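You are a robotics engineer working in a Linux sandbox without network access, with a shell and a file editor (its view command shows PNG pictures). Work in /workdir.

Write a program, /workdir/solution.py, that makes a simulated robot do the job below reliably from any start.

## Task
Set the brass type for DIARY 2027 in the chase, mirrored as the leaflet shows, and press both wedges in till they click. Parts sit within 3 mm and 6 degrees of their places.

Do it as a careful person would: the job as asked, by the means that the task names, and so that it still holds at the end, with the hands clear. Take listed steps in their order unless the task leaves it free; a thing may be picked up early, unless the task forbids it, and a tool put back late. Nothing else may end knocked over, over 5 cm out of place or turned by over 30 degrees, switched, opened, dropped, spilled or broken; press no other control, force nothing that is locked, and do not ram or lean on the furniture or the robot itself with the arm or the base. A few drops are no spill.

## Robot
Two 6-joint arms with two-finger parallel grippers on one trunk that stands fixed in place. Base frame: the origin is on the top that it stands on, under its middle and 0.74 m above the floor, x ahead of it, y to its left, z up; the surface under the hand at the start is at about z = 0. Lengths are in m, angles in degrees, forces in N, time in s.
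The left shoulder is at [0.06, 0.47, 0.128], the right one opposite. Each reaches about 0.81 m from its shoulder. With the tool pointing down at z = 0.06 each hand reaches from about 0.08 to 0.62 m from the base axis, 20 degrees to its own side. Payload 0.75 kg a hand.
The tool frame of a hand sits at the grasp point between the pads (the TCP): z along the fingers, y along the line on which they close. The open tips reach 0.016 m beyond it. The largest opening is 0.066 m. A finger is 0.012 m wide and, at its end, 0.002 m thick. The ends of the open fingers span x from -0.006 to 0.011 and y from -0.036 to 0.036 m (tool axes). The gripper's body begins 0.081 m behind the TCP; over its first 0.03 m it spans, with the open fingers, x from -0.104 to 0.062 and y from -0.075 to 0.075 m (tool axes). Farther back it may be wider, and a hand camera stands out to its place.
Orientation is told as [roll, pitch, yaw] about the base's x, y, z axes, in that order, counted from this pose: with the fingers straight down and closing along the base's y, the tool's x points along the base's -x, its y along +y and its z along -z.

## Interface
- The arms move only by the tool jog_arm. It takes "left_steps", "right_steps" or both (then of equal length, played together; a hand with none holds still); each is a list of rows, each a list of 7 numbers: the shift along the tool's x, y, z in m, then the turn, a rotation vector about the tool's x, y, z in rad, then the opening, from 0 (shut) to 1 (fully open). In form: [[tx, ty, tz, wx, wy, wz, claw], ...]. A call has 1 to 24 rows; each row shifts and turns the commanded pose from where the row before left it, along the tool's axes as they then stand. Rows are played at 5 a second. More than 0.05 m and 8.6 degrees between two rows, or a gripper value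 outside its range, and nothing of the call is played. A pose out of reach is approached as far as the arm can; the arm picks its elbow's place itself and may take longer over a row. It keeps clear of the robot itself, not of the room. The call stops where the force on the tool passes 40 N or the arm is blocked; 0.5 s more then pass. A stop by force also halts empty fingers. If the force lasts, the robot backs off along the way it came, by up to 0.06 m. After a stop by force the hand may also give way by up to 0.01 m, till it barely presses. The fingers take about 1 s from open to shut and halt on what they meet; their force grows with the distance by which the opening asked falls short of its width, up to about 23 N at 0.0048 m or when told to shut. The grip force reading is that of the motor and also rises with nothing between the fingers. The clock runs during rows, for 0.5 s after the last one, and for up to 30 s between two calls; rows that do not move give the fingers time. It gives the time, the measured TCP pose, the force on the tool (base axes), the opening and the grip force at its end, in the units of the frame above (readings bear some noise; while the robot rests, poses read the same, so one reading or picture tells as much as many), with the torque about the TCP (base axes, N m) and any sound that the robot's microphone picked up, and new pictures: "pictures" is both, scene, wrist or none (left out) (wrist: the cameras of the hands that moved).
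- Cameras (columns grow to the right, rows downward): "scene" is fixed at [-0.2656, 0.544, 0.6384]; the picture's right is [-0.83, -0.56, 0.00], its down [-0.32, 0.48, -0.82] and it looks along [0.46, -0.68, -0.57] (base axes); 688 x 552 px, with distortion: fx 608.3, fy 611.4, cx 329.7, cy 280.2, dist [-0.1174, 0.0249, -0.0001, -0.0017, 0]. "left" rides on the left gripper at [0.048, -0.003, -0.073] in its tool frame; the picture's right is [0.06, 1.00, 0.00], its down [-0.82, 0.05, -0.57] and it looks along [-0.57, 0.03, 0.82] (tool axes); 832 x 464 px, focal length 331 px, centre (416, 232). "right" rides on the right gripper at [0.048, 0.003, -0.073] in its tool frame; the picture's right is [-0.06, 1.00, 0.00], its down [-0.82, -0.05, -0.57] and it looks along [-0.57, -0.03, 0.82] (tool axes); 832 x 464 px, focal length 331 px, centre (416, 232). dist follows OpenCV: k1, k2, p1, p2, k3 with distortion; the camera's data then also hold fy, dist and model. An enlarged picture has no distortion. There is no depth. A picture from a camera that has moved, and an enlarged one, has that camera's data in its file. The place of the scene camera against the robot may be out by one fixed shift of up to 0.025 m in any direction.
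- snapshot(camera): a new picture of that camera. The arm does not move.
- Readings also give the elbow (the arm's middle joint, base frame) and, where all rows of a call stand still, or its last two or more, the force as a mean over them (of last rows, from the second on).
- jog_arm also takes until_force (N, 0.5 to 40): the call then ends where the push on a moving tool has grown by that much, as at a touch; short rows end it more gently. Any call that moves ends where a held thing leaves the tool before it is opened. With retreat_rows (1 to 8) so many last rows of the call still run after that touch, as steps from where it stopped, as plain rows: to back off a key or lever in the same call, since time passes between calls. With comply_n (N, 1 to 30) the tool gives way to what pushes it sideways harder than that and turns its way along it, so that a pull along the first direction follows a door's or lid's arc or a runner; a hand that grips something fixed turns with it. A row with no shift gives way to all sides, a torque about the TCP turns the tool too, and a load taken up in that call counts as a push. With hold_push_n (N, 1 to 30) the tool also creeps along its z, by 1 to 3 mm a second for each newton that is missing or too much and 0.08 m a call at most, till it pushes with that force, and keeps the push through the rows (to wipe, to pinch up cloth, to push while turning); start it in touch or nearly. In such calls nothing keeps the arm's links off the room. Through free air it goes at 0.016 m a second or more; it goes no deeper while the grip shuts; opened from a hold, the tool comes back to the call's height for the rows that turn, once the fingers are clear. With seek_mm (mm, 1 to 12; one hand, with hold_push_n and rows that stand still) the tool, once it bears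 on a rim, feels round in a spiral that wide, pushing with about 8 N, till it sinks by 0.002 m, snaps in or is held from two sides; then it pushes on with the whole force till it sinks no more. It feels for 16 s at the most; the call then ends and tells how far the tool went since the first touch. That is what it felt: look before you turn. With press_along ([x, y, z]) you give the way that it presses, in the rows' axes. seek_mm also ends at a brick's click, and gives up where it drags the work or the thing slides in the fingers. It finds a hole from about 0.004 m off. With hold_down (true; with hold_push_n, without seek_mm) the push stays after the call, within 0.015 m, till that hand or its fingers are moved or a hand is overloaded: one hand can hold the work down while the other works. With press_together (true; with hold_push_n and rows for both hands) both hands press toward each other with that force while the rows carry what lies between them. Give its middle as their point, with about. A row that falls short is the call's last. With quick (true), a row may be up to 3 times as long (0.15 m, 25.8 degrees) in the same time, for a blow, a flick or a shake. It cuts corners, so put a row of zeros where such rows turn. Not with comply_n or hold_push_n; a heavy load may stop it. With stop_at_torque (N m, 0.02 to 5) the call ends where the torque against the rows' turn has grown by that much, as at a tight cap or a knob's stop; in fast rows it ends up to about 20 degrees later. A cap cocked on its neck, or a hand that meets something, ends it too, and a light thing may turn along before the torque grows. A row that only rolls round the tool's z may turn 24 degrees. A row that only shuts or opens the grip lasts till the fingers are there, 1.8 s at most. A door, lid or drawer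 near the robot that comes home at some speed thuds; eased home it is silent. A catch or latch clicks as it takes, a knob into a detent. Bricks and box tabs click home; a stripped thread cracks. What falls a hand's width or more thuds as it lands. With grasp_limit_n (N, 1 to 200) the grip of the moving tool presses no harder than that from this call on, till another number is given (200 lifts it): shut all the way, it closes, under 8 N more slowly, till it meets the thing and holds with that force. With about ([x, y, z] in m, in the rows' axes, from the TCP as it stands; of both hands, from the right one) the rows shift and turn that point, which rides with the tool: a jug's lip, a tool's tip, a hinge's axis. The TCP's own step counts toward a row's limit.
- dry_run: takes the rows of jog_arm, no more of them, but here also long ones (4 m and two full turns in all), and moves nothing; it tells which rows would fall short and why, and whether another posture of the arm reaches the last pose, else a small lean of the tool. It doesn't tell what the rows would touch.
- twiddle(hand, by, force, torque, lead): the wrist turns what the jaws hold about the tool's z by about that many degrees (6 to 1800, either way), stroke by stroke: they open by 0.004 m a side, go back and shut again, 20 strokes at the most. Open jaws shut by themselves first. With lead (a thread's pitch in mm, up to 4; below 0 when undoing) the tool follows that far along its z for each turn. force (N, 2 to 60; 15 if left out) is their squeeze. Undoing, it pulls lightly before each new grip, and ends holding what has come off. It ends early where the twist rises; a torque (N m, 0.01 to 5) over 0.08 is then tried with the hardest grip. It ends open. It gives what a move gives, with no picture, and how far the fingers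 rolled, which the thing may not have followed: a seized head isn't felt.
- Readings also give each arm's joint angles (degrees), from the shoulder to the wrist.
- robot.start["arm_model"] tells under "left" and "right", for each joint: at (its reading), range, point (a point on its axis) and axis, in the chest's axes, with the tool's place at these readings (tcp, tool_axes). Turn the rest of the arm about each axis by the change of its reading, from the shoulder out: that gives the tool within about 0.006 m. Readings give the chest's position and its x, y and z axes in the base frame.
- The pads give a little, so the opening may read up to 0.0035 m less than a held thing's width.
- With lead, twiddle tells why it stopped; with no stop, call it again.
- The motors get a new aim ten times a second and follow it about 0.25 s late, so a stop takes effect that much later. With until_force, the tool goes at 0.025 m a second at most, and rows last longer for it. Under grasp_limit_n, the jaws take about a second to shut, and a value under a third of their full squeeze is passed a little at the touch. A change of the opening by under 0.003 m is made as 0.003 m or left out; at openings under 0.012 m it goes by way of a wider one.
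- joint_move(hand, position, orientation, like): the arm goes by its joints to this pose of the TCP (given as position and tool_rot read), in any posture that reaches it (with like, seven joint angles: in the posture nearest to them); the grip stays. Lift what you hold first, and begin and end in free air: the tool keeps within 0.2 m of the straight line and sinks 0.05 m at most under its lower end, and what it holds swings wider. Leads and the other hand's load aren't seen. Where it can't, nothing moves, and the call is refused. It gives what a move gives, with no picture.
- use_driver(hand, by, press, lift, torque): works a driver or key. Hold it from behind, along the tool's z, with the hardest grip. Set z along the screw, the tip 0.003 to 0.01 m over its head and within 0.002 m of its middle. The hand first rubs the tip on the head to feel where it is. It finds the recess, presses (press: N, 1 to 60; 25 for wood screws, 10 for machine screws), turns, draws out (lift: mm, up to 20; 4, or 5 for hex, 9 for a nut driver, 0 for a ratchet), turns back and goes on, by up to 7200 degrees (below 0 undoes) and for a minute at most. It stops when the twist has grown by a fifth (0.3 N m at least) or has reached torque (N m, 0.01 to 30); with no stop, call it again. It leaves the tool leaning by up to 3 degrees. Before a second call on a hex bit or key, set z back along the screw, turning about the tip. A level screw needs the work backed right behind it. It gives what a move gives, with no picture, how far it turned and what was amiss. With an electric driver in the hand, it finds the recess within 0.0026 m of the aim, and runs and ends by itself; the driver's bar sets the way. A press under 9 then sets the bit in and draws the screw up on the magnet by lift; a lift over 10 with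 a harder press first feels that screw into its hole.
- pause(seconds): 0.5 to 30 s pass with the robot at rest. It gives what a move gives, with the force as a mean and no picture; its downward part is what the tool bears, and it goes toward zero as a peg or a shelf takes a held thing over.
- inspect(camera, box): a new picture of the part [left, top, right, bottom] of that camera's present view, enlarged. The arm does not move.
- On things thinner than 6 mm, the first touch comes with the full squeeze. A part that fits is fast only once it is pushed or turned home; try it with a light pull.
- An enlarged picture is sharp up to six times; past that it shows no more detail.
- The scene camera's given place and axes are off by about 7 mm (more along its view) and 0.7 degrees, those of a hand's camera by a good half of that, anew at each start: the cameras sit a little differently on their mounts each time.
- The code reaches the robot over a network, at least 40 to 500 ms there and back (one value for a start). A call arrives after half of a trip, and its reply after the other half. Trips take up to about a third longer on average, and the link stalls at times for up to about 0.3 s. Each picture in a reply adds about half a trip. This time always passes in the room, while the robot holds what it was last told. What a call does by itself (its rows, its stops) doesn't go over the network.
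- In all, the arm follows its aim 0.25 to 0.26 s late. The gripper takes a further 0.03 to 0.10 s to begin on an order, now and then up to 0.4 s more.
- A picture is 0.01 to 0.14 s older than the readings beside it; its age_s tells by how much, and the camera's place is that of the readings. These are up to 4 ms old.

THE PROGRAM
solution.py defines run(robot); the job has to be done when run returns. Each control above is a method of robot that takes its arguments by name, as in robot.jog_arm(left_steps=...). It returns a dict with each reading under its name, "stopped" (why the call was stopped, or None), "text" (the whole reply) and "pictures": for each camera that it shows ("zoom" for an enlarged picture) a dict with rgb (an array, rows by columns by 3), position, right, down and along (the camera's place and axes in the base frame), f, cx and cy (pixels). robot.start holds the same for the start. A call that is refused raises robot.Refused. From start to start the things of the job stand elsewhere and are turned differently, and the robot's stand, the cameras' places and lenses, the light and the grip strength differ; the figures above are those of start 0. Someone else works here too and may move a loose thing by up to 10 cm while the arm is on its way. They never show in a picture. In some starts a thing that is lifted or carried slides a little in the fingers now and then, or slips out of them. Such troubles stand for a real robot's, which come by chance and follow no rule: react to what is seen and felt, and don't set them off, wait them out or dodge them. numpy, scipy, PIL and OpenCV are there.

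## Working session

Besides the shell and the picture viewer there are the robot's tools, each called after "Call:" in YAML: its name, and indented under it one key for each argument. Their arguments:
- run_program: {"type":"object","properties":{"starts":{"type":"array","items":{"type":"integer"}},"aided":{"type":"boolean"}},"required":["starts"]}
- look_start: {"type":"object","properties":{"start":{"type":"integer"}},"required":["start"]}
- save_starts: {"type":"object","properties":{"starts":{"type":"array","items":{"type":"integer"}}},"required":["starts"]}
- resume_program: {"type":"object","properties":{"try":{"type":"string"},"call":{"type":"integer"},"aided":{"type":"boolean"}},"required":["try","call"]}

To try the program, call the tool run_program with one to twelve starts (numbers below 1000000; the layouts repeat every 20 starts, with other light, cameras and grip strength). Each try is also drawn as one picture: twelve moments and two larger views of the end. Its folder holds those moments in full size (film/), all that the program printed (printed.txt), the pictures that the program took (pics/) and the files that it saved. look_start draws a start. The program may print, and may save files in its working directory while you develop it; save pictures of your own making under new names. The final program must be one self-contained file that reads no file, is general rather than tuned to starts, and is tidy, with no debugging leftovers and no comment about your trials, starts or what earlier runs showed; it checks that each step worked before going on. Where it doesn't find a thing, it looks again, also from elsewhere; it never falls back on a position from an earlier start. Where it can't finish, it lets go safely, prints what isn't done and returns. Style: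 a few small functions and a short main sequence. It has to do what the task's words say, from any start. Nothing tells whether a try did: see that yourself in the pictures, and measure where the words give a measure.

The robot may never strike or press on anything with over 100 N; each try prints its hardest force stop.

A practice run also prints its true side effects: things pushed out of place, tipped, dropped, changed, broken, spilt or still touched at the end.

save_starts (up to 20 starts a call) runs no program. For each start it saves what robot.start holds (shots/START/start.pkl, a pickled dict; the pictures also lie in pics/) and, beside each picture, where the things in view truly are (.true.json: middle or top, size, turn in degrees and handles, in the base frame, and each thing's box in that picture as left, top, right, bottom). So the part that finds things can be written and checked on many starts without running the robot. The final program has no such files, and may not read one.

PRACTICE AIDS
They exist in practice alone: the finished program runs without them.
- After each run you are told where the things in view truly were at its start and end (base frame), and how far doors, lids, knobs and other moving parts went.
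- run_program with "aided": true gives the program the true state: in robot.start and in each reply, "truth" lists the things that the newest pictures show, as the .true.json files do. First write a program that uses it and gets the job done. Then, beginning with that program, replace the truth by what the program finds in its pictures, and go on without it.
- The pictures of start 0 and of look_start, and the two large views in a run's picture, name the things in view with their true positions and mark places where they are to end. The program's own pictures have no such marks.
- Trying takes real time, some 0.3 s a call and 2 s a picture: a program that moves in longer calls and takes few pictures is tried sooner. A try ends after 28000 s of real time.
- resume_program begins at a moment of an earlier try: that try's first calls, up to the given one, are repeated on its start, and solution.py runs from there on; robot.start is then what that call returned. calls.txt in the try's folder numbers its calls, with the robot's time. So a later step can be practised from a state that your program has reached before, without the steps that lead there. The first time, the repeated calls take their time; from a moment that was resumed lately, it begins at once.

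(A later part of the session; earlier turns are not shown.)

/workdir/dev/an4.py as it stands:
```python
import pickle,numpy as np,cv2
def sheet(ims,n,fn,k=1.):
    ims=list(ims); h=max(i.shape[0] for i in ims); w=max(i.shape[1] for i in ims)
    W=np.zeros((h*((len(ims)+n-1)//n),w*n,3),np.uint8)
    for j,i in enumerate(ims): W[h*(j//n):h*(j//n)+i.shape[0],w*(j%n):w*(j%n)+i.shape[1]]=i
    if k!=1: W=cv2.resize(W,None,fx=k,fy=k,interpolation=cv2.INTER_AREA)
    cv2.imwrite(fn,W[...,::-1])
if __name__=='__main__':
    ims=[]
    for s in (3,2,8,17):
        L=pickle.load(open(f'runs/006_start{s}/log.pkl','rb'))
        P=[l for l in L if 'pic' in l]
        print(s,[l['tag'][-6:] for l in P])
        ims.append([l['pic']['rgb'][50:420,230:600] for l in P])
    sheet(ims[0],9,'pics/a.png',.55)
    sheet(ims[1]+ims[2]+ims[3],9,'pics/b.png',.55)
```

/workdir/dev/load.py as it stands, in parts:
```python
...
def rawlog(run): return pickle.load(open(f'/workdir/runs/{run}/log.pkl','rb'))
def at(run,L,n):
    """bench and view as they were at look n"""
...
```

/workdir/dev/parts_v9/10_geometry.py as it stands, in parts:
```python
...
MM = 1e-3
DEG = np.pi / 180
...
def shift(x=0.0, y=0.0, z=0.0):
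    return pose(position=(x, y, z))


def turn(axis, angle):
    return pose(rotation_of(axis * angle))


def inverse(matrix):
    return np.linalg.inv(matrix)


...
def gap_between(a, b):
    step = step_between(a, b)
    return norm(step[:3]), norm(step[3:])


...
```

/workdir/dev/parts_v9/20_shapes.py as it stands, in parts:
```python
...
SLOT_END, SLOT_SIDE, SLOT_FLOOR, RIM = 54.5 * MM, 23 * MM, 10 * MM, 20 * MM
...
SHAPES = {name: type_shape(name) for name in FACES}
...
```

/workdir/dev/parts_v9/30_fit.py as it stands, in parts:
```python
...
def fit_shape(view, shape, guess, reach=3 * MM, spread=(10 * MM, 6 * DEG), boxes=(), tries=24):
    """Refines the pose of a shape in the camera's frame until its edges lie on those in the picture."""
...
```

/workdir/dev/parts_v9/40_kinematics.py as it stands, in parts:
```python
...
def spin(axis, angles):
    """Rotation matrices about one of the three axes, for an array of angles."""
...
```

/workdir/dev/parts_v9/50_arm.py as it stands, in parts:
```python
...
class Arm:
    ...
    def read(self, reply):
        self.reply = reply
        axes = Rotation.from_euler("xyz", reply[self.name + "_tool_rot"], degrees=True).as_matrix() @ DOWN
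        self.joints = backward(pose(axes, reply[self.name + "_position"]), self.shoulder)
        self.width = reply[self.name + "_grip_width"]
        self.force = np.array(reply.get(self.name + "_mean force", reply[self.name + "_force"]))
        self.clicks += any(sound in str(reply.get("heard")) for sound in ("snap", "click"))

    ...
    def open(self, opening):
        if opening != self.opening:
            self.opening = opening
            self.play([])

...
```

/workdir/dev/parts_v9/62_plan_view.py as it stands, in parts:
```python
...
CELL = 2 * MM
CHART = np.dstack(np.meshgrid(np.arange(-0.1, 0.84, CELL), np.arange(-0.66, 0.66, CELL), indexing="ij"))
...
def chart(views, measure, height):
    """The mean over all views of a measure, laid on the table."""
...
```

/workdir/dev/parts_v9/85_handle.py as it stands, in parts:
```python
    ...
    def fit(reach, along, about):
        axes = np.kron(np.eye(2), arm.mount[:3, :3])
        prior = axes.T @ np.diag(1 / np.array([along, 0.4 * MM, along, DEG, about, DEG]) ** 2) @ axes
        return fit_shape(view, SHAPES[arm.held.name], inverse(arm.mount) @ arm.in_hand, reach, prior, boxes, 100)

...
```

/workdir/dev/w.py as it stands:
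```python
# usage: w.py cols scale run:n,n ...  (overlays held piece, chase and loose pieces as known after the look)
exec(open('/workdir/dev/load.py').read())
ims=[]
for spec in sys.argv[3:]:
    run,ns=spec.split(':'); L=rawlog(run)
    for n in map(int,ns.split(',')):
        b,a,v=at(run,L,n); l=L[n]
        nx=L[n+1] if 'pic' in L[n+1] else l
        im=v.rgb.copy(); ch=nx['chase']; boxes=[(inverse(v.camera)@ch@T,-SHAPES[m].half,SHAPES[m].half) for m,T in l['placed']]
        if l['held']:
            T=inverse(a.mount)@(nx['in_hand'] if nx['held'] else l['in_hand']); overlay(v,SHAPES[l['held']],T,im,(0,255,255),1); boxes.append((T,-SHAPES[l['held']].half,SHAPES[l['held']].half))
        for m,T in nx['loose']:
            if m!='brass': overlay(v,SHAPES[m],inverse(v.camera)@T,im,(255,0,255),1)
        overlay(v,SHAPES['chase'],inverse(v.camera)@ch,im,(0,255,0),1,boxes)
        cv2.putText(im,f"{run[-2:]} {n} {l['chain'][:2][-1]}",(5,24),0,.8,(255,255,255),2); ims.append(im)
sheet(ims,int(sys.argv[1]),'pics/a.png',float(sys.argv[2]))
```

```bash
cd /workdir && cat parts/85_handle.py parts/87_fallen.py; cat dev/logging.inc dev/load.py
```

```text
# ---------------------------------------------------------------- taking pieces and putting them down

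AHEAD = (416, 135)


def carried(arm):
    return arm.grip() @ arm.in_hand


def holding(arm):
    """Tells whether the fingers stand as far apart as the held piece is wide."""
    return abs(arm.width + MM - span(arm.held.name, inverse(arm.in_hand))) < 3.5 * MM


def see_held(bench, arm, view):
    """Measures how the held piece sits between the fingers; a slide is believed only where it fits clearly better."""
    def fit(reach, along, about):
        axes = np.kron(np.eye(2), arm.mount[:3, :3])
        prior = axes.T @ np.diag(1 / np.array([along, 0.4 * MM, along, DEG, about, DEG]) ** 2) @ axes
        return fit_shape(view, SHAPES[arm.held.name], inverse(arm.mount) @ arm.in_hand, reach, prior, boxes, 100)

    boxes = surroundings(bench, view, piece_at(arm.held.name, carried(arm), 0))
    steady, slid = fit(2.5 * MM, 0.7 * MM, 0.6 * DEG), fit(9 * MM, 4 * MM, 10 * DEG)
    best = slid if slid.score > 1.15 * steady.score else steady
    note("   held", view.number, round(steady.score, 2), round(slid.score, 2), round(best.seen), np.round(step_between(arm.in_hand, arm.mount @ best.pose) * U, 1), arm.width)
    if best.score < 0.22 or not holding(arm):
        raise Trouble(f"the {arm.held.name} is not seen between the fingers")
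    arm.in_hand = arm.mount @ best.pose


def come_down_on(bench, arm, piece, grip, play):
    """Takes a last look at a piece and brings the fingers round it, opened wider than it by some play."""
    arm.open(span(piece.name, grip) + play)
    bench.travel(arm, arm.solve(piece.pose @ grip @ shift(z=-HOVER)))
    view = close_up(arm, piece.pose[:3, 3])
    found = polish(bench, view, piece, surroundings(bench, view, piece))
    note("   hover", view.number, round(found.merit, 2), np.round(step_between(piece.pose, found.pose) * U, 1))
    moved, turned = gap_between(piece.pose, found.pose)
    if not believable(found) or moved > 8 * MM or turned > 12 * DEG:
        raise Trouble(f"the {piece.name} does not lie as it did")
    piece.pose = found.pose
    arm.settle(piece.pose @ grip @ shift(z=-18 * MM), 2 * MM)
    arm.settle(piece.pose @ grip)


def pick(bench, arm, piece, grip, play):
    come_down_on(bench, arm, piece, grip, play)
    in_hand = pose(inverse(grip)[:3, :3], apply(inverse(arm.grip()), piece.pose[:3, 3]) * [1, 0, 1])
    arm.open(0)
    arm.held, arm.in_hand = piece, in_hand
    bench.loose = [other for other in bench.loose if other is not piece]
    note("   gripped", arm.width, np.round(step_between(inverse(grip), in_hand) * U, 1))
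    squeeze = span(piece.name, grip) - arm.width
    if not holding(arm):
        bench.loose.append(let_go(arm))
        raise Trouble(f"the fingers did not close on the {piece.name}")
    if piece.name != "quad":
        bench.squeezes.append(squeeze)
    elif abs(squeeze - np.median(bench.squeezes) - 0.35 * MM) > 0.6 * MM:
        bench.loose.append(let_go(arm))
        piece.pose, piece.known = piece.pose @ turn(Z, 90 * DEG), abs(squeeze) < 2.5 * MM and abs(grip[2, 1]) < 0.5
        raise Trouble("the quad's width shows that it lies the other way round")
    arm.slide(shift(z=HOVER) @ arm.grip())
    see_held(bench, arm, arm.look(2, AHEAD))


def let_go(arm):
    """Opens the fingers and backs off; gives the piece, with the pose in which it was left."""
    piece, piece.pose = arm.held, carried(arm)
    arm.held = None
    arm.open(max(arm.width + MM, span(piece.name, inverse(arm.in_hand))) + PLAY)
    arm.slide(arm.grip() @ shift(z=-HOVER))
    return piece


def put_down(bench, arm, place):
    bench.travel(arm, arm.solve(shift(z=HOVER) @ place @ inverse(arm.in_hand)))
    with contextlib.suppress(Trouble):
        see_held(bench, arm, arm.look(2, AHEAD))
    arm.settle(shift(z=8 * MM) @ place @ inverse(arm.in_hand), 2 * MM)
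    arm.slide(shift(z=-0.5 * MM) @ place @ inverse(arm.in_hand), 2 * MM, free=False)
    bench.loose.append(let_go(arm))


# ---------------------------------------------------------------- setting pieces in the chase

TILT, ASIDE, DIPPED = 9 * DEG, 4 * MM, 9.7 * MM


def see_chase(bench, arm, view, unsure):
    """Measures from close by where the chase lies; tells whether enough of it was seen."""
    blocks = bench.pieces() + ([block(carried(arm), SHAPES[arm.held.name].half)] if arm.held else [])
    fit = fit_shape(view, SHAPES["chase"], inverse(view.camera) @ level(bench.chase), 2 * unsure + MM,
                    doubt(view, unsure, 0.8 * MM, 0.3 * DEG, unsure / 0.07), occluders(view, blocks), 80)
    note("   chase", view.number, round(fit.score, 2), round(fit.seen), np.round(step_between(bench.chase, view.camera @ fit.pose) * U, 2))
    seen = fit.score > 0.15 and fit.seen > 9
    if seen:
        bench.chase = view.camera @ fit.pose
    return seen


def sight(bench, arm, zoom=2, unsure=0.7 * MM):
    view = arm.look(zoom, AHEAD)
    see_held(bench, arm, view)
    return see_chase(bench, arm, view, unsure)


def misplacement(bench, arm, place):
    """How far the held piece is from a pose in the chase's frame."""
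    return step_between(place, inverse(bench.chase) @ carried(arm))


def cocked(place, side, aside, height, tilt=TILT):
    """A pose over a place in a slot, with the piece's edge on one side raised and the piece shifted that way."""
    foot = shift(*place[:2, 3], SLOT_FLOOR)
    return shift(0, side * aside, height) @ foot @ turn(X, side * tilt) @ inverse(foot) @ place


def grip_for(bench, arm, place):
    """The grip's pose that puts the held piece at a pose in the chase's frame."""
    grip = bench.chase @ place @ inverse(arm.in_hand)
    if leeway(arm.solve(grip)) < -1 * DEG:
        raise Trouble(f"the {arm.held.name} has turned too far in the fingers")
    return grip


def easier_side(bench, arm, seat):
    def cost(side):
        grip = bench.chase @ cocked(seat, side, ASIDE, POISED) @ inverse(arm.in_hand)
        return effort(arm, grip[None])[0] + hazard(arm, grip, arm.width, bench.blocks()), -arm.spare(arm.solve(grip))

    return min((1, -1), key=cost)


def vantage(bench, arm, place):
    """Joint angles, high over a pose in the chase's frame, from which the camera sees the chase past the fingers."""
    offsets = np.array(list(itertools.product(range(-60, 61, 30), (-30, 0, 30), [48]))) * MM
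    grips = np.array([shift(*offset) for offset in offsets]) @ place @ inverse(arm.in_hand)
    joints = arm.solve(bench.chase @ grips)
    barred = (arm.spare(joints) < 0) | (clearance(arm, joints, bench.blocks()) < 5 * MM)
    return joints[np.argmin(blindness(arm, grips) + 10 * norm(offsets[:, :2], axis=1) + 10 * barred)]


def line_up(bench, arm, place):
    """Brings the held piece, by sight, to just above the rim over a pose in the chase's frame."""
    bench.travel(arm, vantage(bench, arm, place))
    seen = sight(bench, arm, 1.6, 3 * MM)
    arm.settle(grip_for(bench, arm, shift(z=30 * MM) @ place), 2 * MM)
    if not (sight(bench, arm, 2, 1 * MM if seen else 3 * MM) or seen):
        raise Trouble("the chase is not where it was")
    for _ in range(3):
        arm.settle(grip_for(bench, arm, shift(z=POISED) @ place))
        sight(bench, arm)
        error = misplacement(bench, arm, shift(z=POISED) @ place)
        note("   error", np.round(error * U, 2))
        if np.all(np.abs(error) < [1.5 * MM, 1.5 * MM, 2 * MM, 1.5 * DEG, 1.5 * DEG, 1.2 * DEG]):
            break


def lower(bench, arm, place, side, height):
    """Dips the piece's low edge into the slot, moves it up to the wall, and rights it on the way down."""
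    def move(*where):
        arm.slide(grip_for(bench, arm, cocked(place, side, *where)), 1.5 * MM, free=False)
        note("   lower", side, np.round(np.array(where[:2]) * 1e3, 1), np.round(step_between(place, inverse(bench.chase) @ carried(arm)) * U, 1), arm.force)
        return misplacement(bench, arm, place)[2]

    for deeper in (0, 1.5 * MM, 3 * MM):
        if move(ASIDE, DIPPED - deeper) < DIPPED + 0.6 * MM:
            break
    for beyond in (2 * MM, 3 * MM, 4 * MM):
        move(-beyond, DIPPED - 0.7 * MM)
        reached = move(-0.7 * MM, 5 * MM, 0.7 * TILT)
        if not 7.3 * MM < reached < 10.3 * MM:
            break
    if reached > 7.3 * MM:
        return False
    move(0, height, 0)
    sight(bench, arm)
    error = misplacement(bench, arm, shift(z=height) @ place)
    return error[2] < 3 * MM + height and abs(error[1]) < 2.5 * MM and norm(error[3:]) < 12 * DEG


def slide_home(bench, arm, seat):
    for beyond in np.array([1, 2.5, 4]) * MM:
        arm.slide(grip_for(bench, arm, shift(beyond, 0, 0.7 * MM) @ seat), 1.5 * MM, free=False)
        note("   home", np.round(misplacement(bench, arm, seat) * U, 1), arm.force)
        if misplacement(bench, arm, seat)[0] > -0.6 * MM:
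            break


def insert(bench, arm, seat, room):
    """Lowers the held piece a little short of its seat, elsewhere at each attempt, and slides it home."""
    wedge, side = arm.held.name == "wedge", easier_side(bench, arm, seat)
    arm.held.earlier_clicks = bench.clicks()
    for gap in np.array([0.2, 1.5, -0.5]) * MM if wedge else room + np.array([4, 6.5, 3]) * MM:
        line_up(bench, arm, cocked(shift(-gap) @ seat, side, ASIDE, 0))
        if lower(bench, arm, shift(-gap) @ seat, side, 3 * MM if wedge else 1 * MM):
            break
        arm.slide(shift(z=HOVER) @ arm.grip(), free=False)
    else:
        raise Trouble(f"the {arm.held.name} does not go into its slot")
    if not wedge:
        slide_home(bench, arm, seat)
    piece = let_go(arm)
    bench.loose.append(piece)
    confirm(bench, arm, piece, seat)


def seated(bench, view, piece, seat):
    """Measures a piece that was just set; gives how far it stands short of its seat, or None if it isn't in it.

    The I is narrower than the fingers, so it may stand further off until the next type pushes it home.
    """
    before = bench.chase
    see_chase(bench, view.arm, view, 2 * MM)
    place = bench.chase @ inverse(before) @ piece.pose
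    boxes = surroundings(bench, view, piece)
    found = max((polish(bench, view, piece_at(piece.name, guess, 0), boxes, 3)
                 for guess in (bench.chase @ seat, place, place @ turn(Z, np.pi))), key=lambda fit: fit.evidence)
    piece.pose = found.pose
    in_chase = inverse(bench.chase) @ found.pose
    error = min((step_between(seat @ twin, in_chase) for twin in SHAPES[piece.name].twins), key=norm)
    note("   placed", view.number, piece.name, round(found.merit, 2), np.round(error * U, 1))
    piece.known = found.merit > 0.3
    allowed = np.array([7 if piece.name == "I" else 4, 4, 4]) * MM
    if piece.known and np.all(np.abs(error[:3]) < allowed) and norm(error[3:]) < 10 * DEG:
        return max(-error[0], 0)


def confirm(bench, arm, piece, seat):
    """Counts a piece as placed once it is seen in its seat, if need be from a second viewpoint."""
    short = seated(bench, arm.look(1.8, AHEAD), piece, seat)
    if short is None:
        spot = (bench.chase @ seat)[:3, 3]
        short = seated(bench, close_up(approach(bench, spot) or arm, spot, 0.2), piece, seat)
    if short is None:
        bench.dropped.add(piece.name)
        bench.shaken = set(LINES)
        raise Trouble(f"the {piece.name} does not sit in its place")
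    for other in bench.row(seat[1, 3]):
        pushed = max(other.short - short, 0)
        other.pose, other.short = shift(pushed) @ other.pose, other.short - pushed
    piece.pose, piece.short = shift(-short) @ seat, short
    bench.loose = [other for other in bench.loose if other is not piece]
    bench.placed.append(piece)
    bench.tackled.clear()


def poise(bench, spot, stroke=0.0):
    """Brings shut fingers, by sight, over a spot in the chase's frame; gives the arm and the grip at that spot."""
    grips = np.array([shift(*spot) @ turn(Z, yaw * DEG) @ turn(X, roll * DEG) @ turn(Y, pitch * DEG) @ pose(DOWN)
                      for yaw in range(0, 360, 15) for roll in (-8, 0, 8) for pitch in (-16, -8, 0, 8, 16)])
    costs = np.array([np.maximum(effort(arm, bench.chase @ grips), effort(arm, bench.chase @ shift(stroke) @ grips))
                      + blindness(arm, grips) for arm in bench.arms])
    side, k = np.unravel_index(costs.argmin(), costs.shape)
    arm = bench.arms[side]
    arm.open(0)
    for height in (HOVER, 12 * MM):
        bench.travel(arm, arm.solve(shift(z=height) @ bench.chase @ grips[k]))
        if not see_chase(bench, arm, arm.look(1.6, AHEAD), 2 * MM):
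            raise Trouble("the chase is not where it was")
    arm.settle(shift(z=7 * MM) @ bench.chase @ grips[k])
    return arm, bench.chase @ grips[k]


def close_line(bench, line):
    """Pushes the pieces of a line together again, with shut fingers that come in over the rim."""
    last = bench.row(line)[-1]
    start = np.array([-SLOT_END - 12 * MM, line, RIM + 3.5 * MM])
    arm, grip = poise(bench, start, last.pose[0, 3] - start[0])
    path = np.array([shift(*bench.chase[:3, 0] * x) for x in np.arange(0, 2 * SLOT_END, MM)]) @ grip
    touch = np.argmax(hand_clearance(path, 0, [block(bench.chase @ last.pose, SHAPES[last.name].half)]) < -MM)
    arm.settle(grip)
    arm.slide(path[touch], 3 * MM, free=False)
    left_over = gap_between(arm.grip(), path[touch])[0]
    note("   closed", line, touch, np.round(step_between(path[touch], arm.grip()) * U, 1), arm.force)
    arm.slide(shift(z=HOVER) @ path[touch - 10], free=False)
    arm.open(FULL_OPENING)
    if left_over > 7 * MM:
        raise Trouble("the line does not close up")


def lock(bench):
    """Presses the wedge that was set last down with shut fingers, harder and harder till it clicks."""
    wedge = bench.placed[-1]
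    if bench.clicks() > wedge.earlier_clicks:
        return
    arm, grip = poise(bench, wedge.pose[:3, 3] + Z * SHAPES["wedge"].half[2])
    arm.slide(shift(z=1.5 * MM) @ grip, 2 * MM, free=False)
    for force in range(4, 45, 4):
        grip[2, 3] = arm.grip()[2, 3]
        arm.push(grip, -force * Z)
        note("   press", force, show(inverse(bench.chase) @ arm.grip()), arm.force, arm.clicks)
        if bench.clicks() > wedge.earlier_clicks or norm(arm.force) > 34:
            break
    arm.push(grip, 0.1 * Z)
    arm.slide(shift(z=HOVER) @ grip, free=False)
    if bench.clicks() == wedge.earlier_clicks:
        raise Trouble("a wedge did not click")


# ---------------------------------------------------------------- pieces that have fallen on the chase

PLAN = np.stack(np.meshgrid(np.arange(-78, 78), np.arange(-56, 56), 33), -1)[:, :, 0] * MM


def as_set(bench, view):
    """Masks of where a picture should show the set faces, the tops of their types, their brass, and red."""
    faces, tops, brass, red = np.zeros((4,) + view.free.shape, np.float32)
    to_camera, prior = inverse(view.camera) @ bench.chase, doubt(view, 2 * MM, 0.5 * MM, 0.5 * DEG, 2 * DEG)
    view.fill(red, apply(to_camera, rectangle(-33, 33, 34, 50, 20) * MM), 1)
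    for piece in bench.placed:
        shape = SHAPES[piece.name]
        place = fit_shape(view, shape, to_camera @ piece.pose, 5 * MM, prior).pose
        body = apply(place, corners(-shape.half - 2 * MM, shape.half + 2 * MM))
        if piece.name == "wedge":
            view.fill(red, body, 1)
        if piece.name in FACES:
            view.fill(brass, body, 1)
            view.fill(tops, apply(place, corners(-shape.half, shape.half)[1::2]), 1)
            rings = [apply(place, np.insert(points, 2, 11.5, axis=1) * MM) for points in shape.rings]
            cv2.fillPoly(faces, [np.int32(16 * view.pixel(points)) for points in rings], 1, shift=4)
    return faces, tops, brass, red


def oddness(bench, view):
    """High where a picture of the chase shows brass or red that isn't set, or other faces than were set."""
    faces, tops, brass, red = as_set(bench, view)
    shine = view.brass * view.smooth[..., 1]
    lit = np.clip(2 * shine / (np.percentile(np.r_[shine[faces * view.free > 0], 0], 70) + 1) - 0.7, 0, 1)
    unlike = 2.5 * np.abs(cv2.GaussianBlur(lit - faces, (0, 0), view.f / view.camera[2, 3] * MM))
    return np.float32((np.where(tops, unlike, view.brass * (1 - brass)) + view.red * (1 - red)) * view.free)


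def odd_spot(bench, target):
    """Looks at a part of the chase; gives the middle of what does not belong on it, or None."""
    view = (approach(bench, target) or bench.busy).look(1.6)
    if not see_chase(bench, view.arm, view, 2 * MM):
        raise Trouble("the chase is not where it was")
    pixels = view.pixel(apply(inverse(view.camera) @ bench.chase, PLAN))
    odd = cv2.GaussianBlur(sample(oddness(bench, view), pixels), (0, 0), 6)
    note("   odd", view.number, round(float(odd.max()), 2))
    if odd.max() > 0.35:
        near = norm(PLAN - PLAN.reshape(-1, 3)[odd.argmax()], axis=2) < 22 * MM
        pixel = pixels[near & (odd > 0.5 * odd.max())].mean(0)
        return view.on_plane(pixel, bench.floor(view.on_plane(pixel, 40 * MM)) + 14 * MM)


def plain_grip(bench, arms, points, blocks):
    """The arm, grip and opening, at the lowest handy one of some points, whose fingers are free till they are shut."""
    axes = [turn(Z, heading(bench.chase) + yaw * DEG) @ turn(Y, pitch * DEG) @ pose(DOWN)
            for yaw in range(0, 360, 30) for pitch in range(-30, 31, 15)]
    grips = np.array([shift(*point) @ one for point in points for one in axes])
    best = np.inf, None
    for arm, opening in itertools.product(arms, (54 * MM, 40 * MM)):
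        for grip, cost in zip(grips, effort(arm, grips) + grips[:, 2, 3] / (3 * MM) - opening / (15 * MM)):
            if cost < best[0]:
                cost += max(hazard(arm, grip, opening * part, blocks) for part in (0, 0.5, 1))
                best = min(best, (cost, (arm, grip, opening)), key=lambda option: option[0])
    if not best[1]:
        raise Trouble("no hand can take a piece from where it lies")
    return best[1]


def fish_out(bench, piece):
    """Pinches a piece that lies askew or hemmed in and lets it go on the open table; tells whether it got one."""
    blocks, points = bench.blocks(piece), [(*piece.pose[:2, 3], z * MM) for z in (4, 14, 24, 30, 37)]
    arm, grip, opening = plain_grip(bench, bench.arms, points, blocks)
    _, release, _ = plain_grip(bench, [arm], [spot + 14 * MM * Z for spot in free_spots(bench, piece)], blocks)
    arm.open(opening)
    bench.travel(arm, arm.solve(grip @ shift(z=-HOVER)))
    arm.settle(grip @ shift(z=-22 * MM), 2 * MM)
    arm.slide(grip, 3 * MM, free=False)
    arm.open(0)
    note("   fished", piece.name, show(inverse(bench.chase) @ grip), opening, arm.width, np.round(step_between(grip, arm.grip()) * U, 1))
    arm.slide(shift(z=HOVER) @ grip)
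    caught = arm.width > 5 * MM
    if caught:
        bench.loose = [other for other in bench.loose if other is not piece]
        piece.pose = shift(*release[:3, 3])
        arm.held, arm.in_hand = piece, inverse(release) @ piece.pose
        put_down(bench, arm, piece.pose)
    arm.open(FULL_OPENING)
    return caught


def clear_chase(bench, name):
    """Takes a dropped piece off the chase for as long as one is seen there."""
    for x in (30 * MM, -30 * MM):
        for _ in range(3):
            spot = odd_spot(bench, apply(bench.chase, [x, 0, RIM]))
            spot = None if spot is None else odd_spot(bench, spot)
            if spot is None:
                break
            piece = piece_at(name, shift(*spot), 2)
            bench.loose = [other for other in bench.loose
                           if other.name not in (name, "brass") or not together(other, piece)]
            if any(together(other, piece) for other in bench.loose):
                break
            bench.loose = [other for other in bench.loose if not bench.on_chase(other.pose[:3, 3])] + [piece]
            if not fish_out(bench, piece):
                break
import pickle,time,traceback,sys
LOG=[]; MOVES=[]; TAG=['']; NOTES=open('notes.txt','w')
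np.set_printoptions(suppress=True,linewidth=200)
U=np.repeat([1e3,1/DEG],3)
def show(T): return np.round(np.r_[T[:3,3]*1e3,Rotation.from_matrix(T[:3,:3]).as_euler('xyz',degrees=True)],1)
import warnings; warnings.filterwarnings('ignore',message='Gimbal')
def note(*a): print(*a,file=NOTES,flush=True)
BENCH=[]
_init=Bench.__init__
def init(self,robot): _init(self,robot); BENCH.append(self)
Bench.__init__=init
def chain():
    f=sys._getframe(2); out=[]
    while f and f.f_code.co_name!='run': out.append(f.f_code.co_name); f=f.f_back
    return out
_look=Arm.look
def look(self,*a,**k):
    v=_look(self,*a,**k); v.number=len(LOG); b=BENCH[0]; c=chain()
    LOG.append(dict(tag='survey' if 'survey_views' in c else 'tour' if 'tour_chase' in c else c[0],chain=c,h=self.name,pic=dict(rgb=cv2.imencode('.jpg',v.rgb,[1,95,cv2.IMWRITE_JPEG_SAMPLING_FACTOR,cv2.IMWRITE_JPEG_SAMPLING_FACTOR_444])[1],f=v.f,cx=v.centre[0]+.5,cy=v.centre[1]+.5),joints=v.joints,width=v.width,mount=self.mount,offsets=self.offsets.copy(),tip=self.tip,time=self.reply['time_s'],
        chase=b.chase,held=self.held and self.held.name,in_hand=getattr(self,'in_hand',None),placed=[(p.name,p.pose) for p in b.placed],loose=[(p.name,p.pose) for p in b.loose]))
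    return v
Arm.look=look
_play=Arm.play
def play(self,*a,**k):
    try: return _play(self,*a,**k)
    finally:
        r=self.reply
        MOVES.append(dict(h=self.name,opening=self.opening,chain=chain(),command=self.command.copy(),joints=self.joints.copy(),grip=self.grip(),force=self.force,torque=r[self.name+'_ft_torque'],width=self.width,gf=r[self.name+'_grasp_force'],time=r['time_s'],stopped=r['stopped'],lag=self.lag.terms.copy(),pic=len(LOG),extra={k:v for k,v in r.items() if not k.startswith(('left','right','chest','pictures','text','time','stopped'))}))
        odd=[l for l in r['text'].splitlines() if not l.startswith(('left','right','chest','time'))]
        if odd and odd!=getattr(self,'odd',None): note('   TEXT',round(r['time_s']),odd)
        self.odd=odd
Arm.play=play
def dump(**k):
    with open('log.pkl','wb') as f: pickle.dump(LOG+[dict(tag='end',moves=MOVES,**k)],f)
_run=run
def run(robot):
    try: _run(robot)
    except Exception: traceback.print_exc(file=NOTES); print(traceback.format_exc()[-600:])
    finally:
        b=BENCH[0]; NOTES.flush(); dump(chase=b.chase,trays=b.trays,leaflet=b.leaflet,wall=b.wall,placed=[(p.name,p.pose) for p in b.placed])
        print('placed',len(b.placed),'clicks',[a.clicks for a in b.arms])
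import glob,pickle,sys,time
import warnings; warnings.filterwarnings('ignore',message='Gimbal')
for f in sorted(glob.glob('/workdir/parts/*.py')):
    exec(compile(open(f).read(),f,'exec'))
sys.path[:0]=['/workdir/dev','/workdir']
from an4 import sheet
np.set_printoptions(suppress=True,linewidth=200)
def camread(p):
    u,_,vt=np.linalg.svd(np.c_[p['right'],p['down'],p['along']]); return pose(u@vt,p['position'])
def overlay(v,shape,T,im=None,col=(0,255,0),k=2,boxes=()):
    if im is None: im=cv2.resize(v.rgb,None,fx=k,fy=k,interpolation=cv2.INTER_CUBIC)
    P,t,c,w=visible_edges(v,shape,T,boxes)
    a=(v.pixel(P)-.3*t+.5)*k-.5; b=(v.pixel(P)+.3*t+.5)*k-.5
    for p,q in zip(a,b): cv2.line(im,tuple(np.int32(p*16).tolist()),tuple(np.int32(q*16).tolist()),col,1,cv2.LINE_AA,4)
    return im
def loadlog(fn):
    L=pickle.load(open(fn,'rb'))
    for l in L:
        if 'pic' in l and l['pic']['rgb'].ndim<3: l['pic']['rgb']=cv2.imdecode(l['pic']['rgb'],1)
    return L
class FakeRobot:
    def __init__(s,k): s.start=pickle.load(open(f'/workdir/shots/{k%20}/start.pkl','rb'))
def views_of(L,arms):
    V=[]
    for l in L:
        if 'pic' not in l: continue
        a=arms[l['h']]; v=View(l['pic'],np.eye(4)); v.arm,v.joints,v.width,v.tag,v.l=a,l['joints'],l['width'],l['tag'],l; v.number=len(V); a.orient(v); V.append(v)
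    return V
U=np.repeat([1e3,1/DEG],3)
def show(T): return np.round(np.r_[T[:3,3]*1e3,Rotation.from_matrix(T[:3,:3]).as_euler('xyz',degrees=True)],1)
def bench_of(run):
    k=int(run.rsplit('start',1)[1]); L=loadlog(run+'/log.pkl'); b=Bench(FakeRobot(k)); arms={a.name:a for a in b.arms}
    for l in L:
        if 'pic' in l: a=arms[l['h']]; a.mount,a.offsets,a.tip=l['mount'],l['offsets'],l['tip']
    b.chase=L[-1].get('chase'); return b,views_of(L,arms),L[-1]
NAMES={'nought':'0','two':'2','seven':'7','six':'6','quad':'quad','wedge':'wedge'}
def short(t):
    w=t['name'].split()[-1]; return NAMES.get(w,w.upper() if len(w)==1 else None)
def note(*a): print(*a)
ROWS=(("D","I","A","R","Y","wedge"),("2","0","2","7","quad","wedge"))
def rawlog(run): return pickle.load(open(f'/workdir/runs/{run}/log.pkl','rb'))
def at(run,L,n):
    """bench and view as they were at look n"""
    l=dict(L[n]); l['pic']=dict(l['pic']); l['pic']['rgb']=cv2.imdecode(l['pic']['rgb'],1) if l['pic']['rgb'].ndim<3 else l['pic']['rgb']
    b=Bench(FakeRobot(0)); arms={a.name:a for a in b.arms}; b.unseen=[]; b.trays=L[-1]['trays']; b.leaflet=L[-1]['leaflet']; b.wall=L[-1].get('wall',.74)
    for x in L[:n+1]: a=arms[x['h']]; a.mount,a.offsets,a.tip,a.joints,a.width=x['mount'],x['offsets'],x['tip'],x['joints'],x['width']
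    v=views_of([l],arms)[0]; v.number=n; b.busy=a; b.chase=l['chase']
    b.placed=[piece_at(m,T,1) for m,T in l['placed']]; b.loose=[piece_at(m,T,1) for m,T in l['loose']]
    if l['held']: a.held,a.in_hand=piece_at(l['held'],np.eye(4),1),l['in_hand']
    return b,a,v
```

```bash
cd /workdir && cp -r parts dev/parts_v10 && python dev/w.py 3 0.6 029_start108:35,36,37,38,39,40,41,44,45 && cat runs/029_start108/notes.txt | head -30; ls runs/029_start108
```

```text
TROUBLE the right arm's views of the chase do not agree 102 240
   chase 23 0.09 174 [ 0.61 -1.89 -0.04  0.    0.02 -5.17]
TROUBLE the right arm's views of the chase do not agree 340 459
   chase 49 0.44 170 [-0.27  0.13  0.12  0.12  0.13  0.02]
TROUBLE the right arm's views of the chase do not agree 555 676
   chase 74 0.45 175 [-0.17  0.14  0.14  0.17  0.12  0.05]
TROUBLE the right arm's views of the chase do not agree 774 891
   chase 99 0.43 175 [-0.24 -0.35  0.13  0.1   0.07  0.04]
TROUBLE the right arm's views of the chase do not agree 989 1106
   chase 124 0.46 172 [ 0.25 -0.19  0.12  0.12  0.11  0.08]
TROUBLE the right arm's views of the chase do not agree 1211 1328
   chase 149 0.44 173 [ 0.17 -0.21 -0.15  0.08  0.08 -0.  ]
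TROUBLE the right arm's views of the chase do not agree 1434 1570
calls.txt
film
film.png
log.pkl
notes.txt
pics
printed.txt
solution.py
```

View /workdir/pics/a.png

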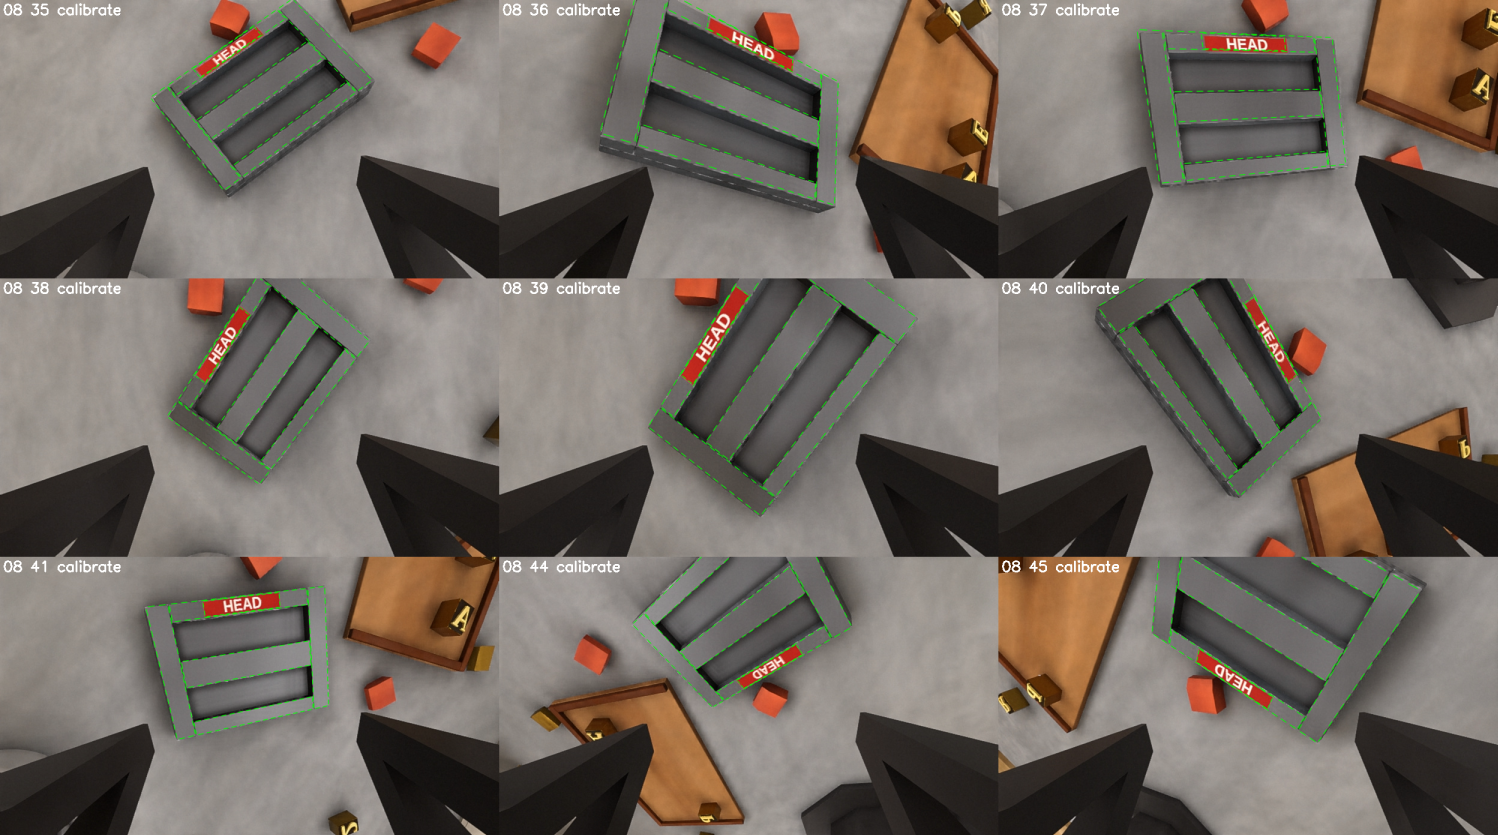

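```bash
cd /workdir && cat dev/ed.py && cat > dev/t58.py <<'EOF'
# compare old and new spot_chase on logged tour views
import os
os.environ['OMP_NUM_THREADS']='1'; os.environ['OPENBLAS_NUM_THREADS']='1'
exec(open('/workdir/dev/load.py').read())
cv2.setNumThreads(1)
old_spot=spot_chase
@functools.lru_cache
def label_templates():
    templates = {}
    for yaw in np.radians(range(0, 180, 4)):
        x, y = np.abs(np.tensordot(spin(2, -yaw)[:2, :2], np.mgrid[-18:19, -18:19] * CELL, 1))
        label, round_it = (x < 30 * MM) & (y < 5 * MM), (x < 35 * MM) & (y < 10 * MM)
        templates[yaw] = np.float32(1.5 * label - 0.5 * round_it) / label.sum()
    return templates

def label_poses(view):
    red = np.uint8(view.redness - 0.6 * view.yellowness > 0.36)
    gap = int(view.f / view.camera[2, 3] * 5 * MM) | 1
    plan = np.float32(chart([view], lambda _: cv2.morphologyEx(red, cv2.MORPH_CLOSE, np.ones((gap, gap))), RIM))
    yaws = list(label_templates())
    match = np.array([cv2.filter2D(plan, -1, template) for template in label_templates().values()])
    best = match.max(0)
    peaks = np.argwhere((best > 0.45) & (best == cv2.dilate(best, np.ones((9, 9)))))
    peaks=sorted(peaks,key=lambda p:-best[tuple(p)])[:4]
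    return [(best[i,j],shift(*CHART[i, j]) @ turn(Z, yaws[match[:, i, j].argmax()])) for i, j in peaks]

def new_spot(view):
    fits=[]
    for q,label in label_poses(view):
        for yaw in (0,np.pi):
            guess = inverse(view.camera) @ label @ turn(Z, yaw) @ shift(y=-42 * MM)
            rough = fit_shape(view, SHAPES["chase"], guess, 7 * MM, (15 * MM, 4 * DEG), tries=60)
            fits.append(fit_shape(view, SHAPES["chase"], rough.pose, 2 * MM)); fits[-1].q=q
    return max((fit for fit in fits if fit.score > 0.3 and fit.seen > 70), key=lambda fit: fit.score * fit.seen, default=None)
def job(run):
    L=rawlog(run); out=[]
    for n,l in enumerate(L):
        if l['tag']!='tour' or n>48: continue
        b,a,v=at(run,L,n)
        t=time.time(); o=old_spot(v); t1=time.time(); w=new_spot(v); t2=time.time()
        d=gap_between(o.pose,w.pose) if o and w else (np.nan,np.nan)
        out.append((run,n,o.score if o else 0,w.score if w else 0,w.q if w else 0,d[0]*1e3,d[1]/DEG,t1-t,t2-t1))
    return out
if __name__=='__main__':
    from multiprocessing import Pool
    runs=[os.path.basename(r) for p in sys.argv[1:] for r in sorted(glob.glob(f'/workdir/runs/{p}*')) if os.path.exists(r+'/log.pkl')]
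    with Pool(os.cpu_count()) as p: R=[x for o in p.map(job,runs) for x in o]
    A=np.array([r[2:] for r in R]); print(len(A),'old found',(A[:,0]>0).sum(),'new found',(A[:,1]>0).sum(),'times',A[:,-2:].mean(0))
    print('q pct',np.percentile(A[A[:,1]>0,2],[0,1,10,50,90]))
    for r in R:
        if (r[2]>0 and (r[3]==0 or r[5]>1.5 or r[6]>1)) or r[3]==0: print(r[:2],np.round(r[2:7],2))
EOF
nproc; time python dev/t58.py 029
```

```text
def sub(f,a,b):
    s=open(f).read(); assert s.count(a)==1,(f,a,s.count(a)); open(f,'w').write(s.replace(a,b))
def between(f,a,b,new):
    s=open(f).read(); i=s.index(a); j=s.index(b,i); open(f,'w').write(s[:i]+new+s[j:])
2
202 old found 177 new found 194 times [0.06169933 0.59353088]
q pct [0.50886667 0.68912222 0.84709774 0.90963307 0.95281695]
('029_start108', 0) [ 0.  0.  0. nan nan]
('029_start108', 12) [ 0.  0.  0. nan nan]
('029_start108', 13) [ 0.  0.  0. nan nan]
('029_start108', 17) [ 0.  0.  0. nan nan]
('029_start108', 19) [ 0.  0.  0. nan nan]
('029_start108', 20) [ 0.  0.  0. nan nan]
('029_start108', 21) [ 0.  0.  0. nan nan]
('029_start108', 33) [ 0.  0.  0. nan nan]
('029_start108', 34) [ 0.5   0.33  0.51 18.35  2.54]
('029_start116', 8) [0.41 0.38 0.82 1.54 1.58]
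real	1m18.328s
user	2m11.656s
sys	0m4.394s
```

```bash
cd /workdir && python dev/w.py 3 0.6 029_start108:0,9,10,11,12,13,17,19,20,21,33,34
```

```text
Traceback (most recent call last):
  File "/workdir/dev/w.py", line 14, in <module>
    overlay(v,SHAPES['chase'],inverse(v.camera)@ch,im,(0,255,0),1,boxes)
                              ~~~~~~~~~~~~~~~~~^~~
ValueError: matmul: Input operand 1 does not have enough dimensions (has 0, gufunc core with signature (n?,k),(k,m?)->(n?,m?) requires 1)
```

View /workdir/pics/a.png

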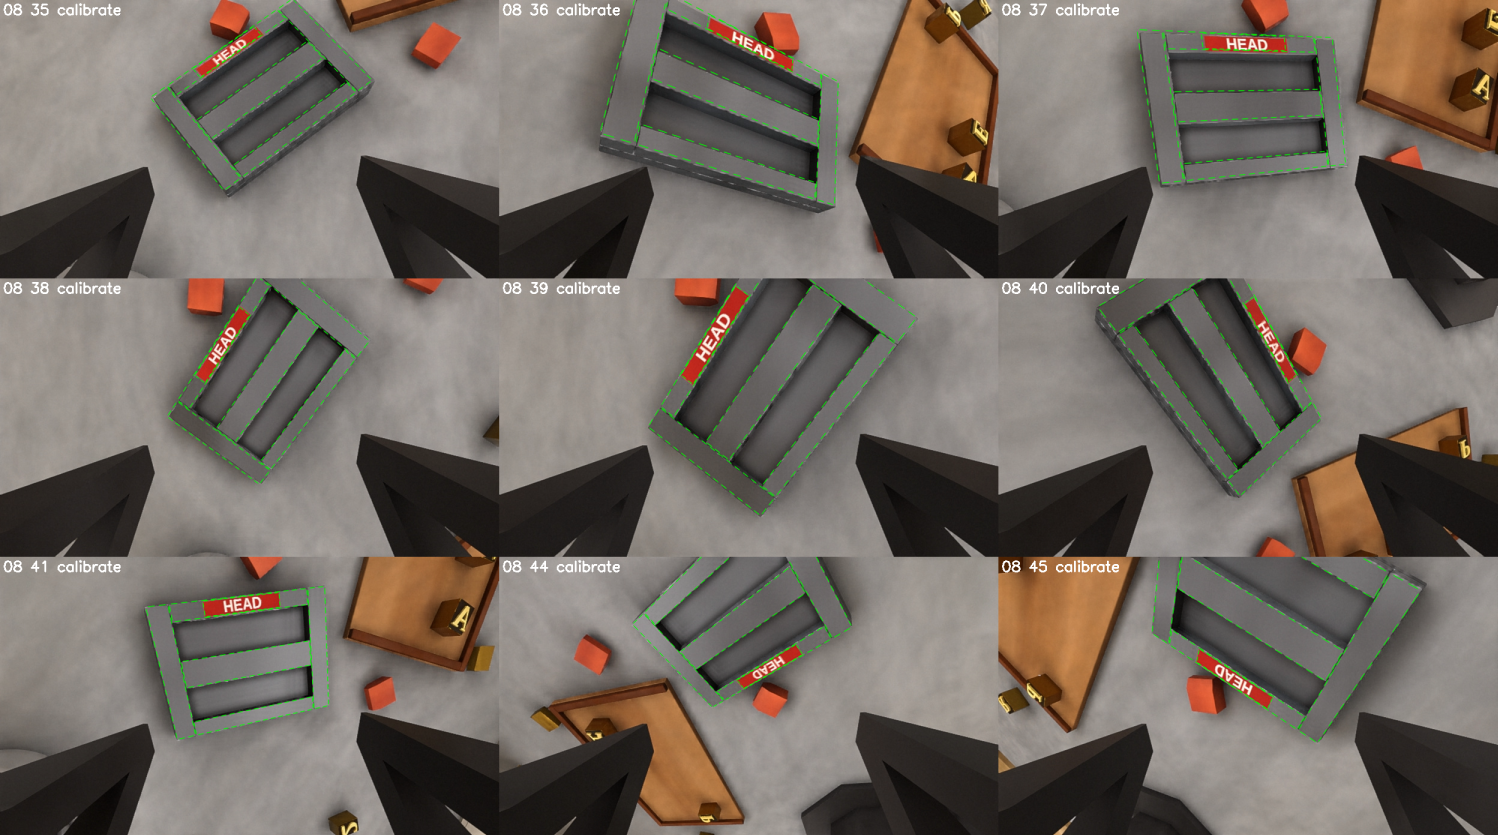

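```bash
cd /workdir && python dev/w.py 3 0.5 029_start108:9,10,11,12,13,17,19,33,34
```

```text
(no output)
```

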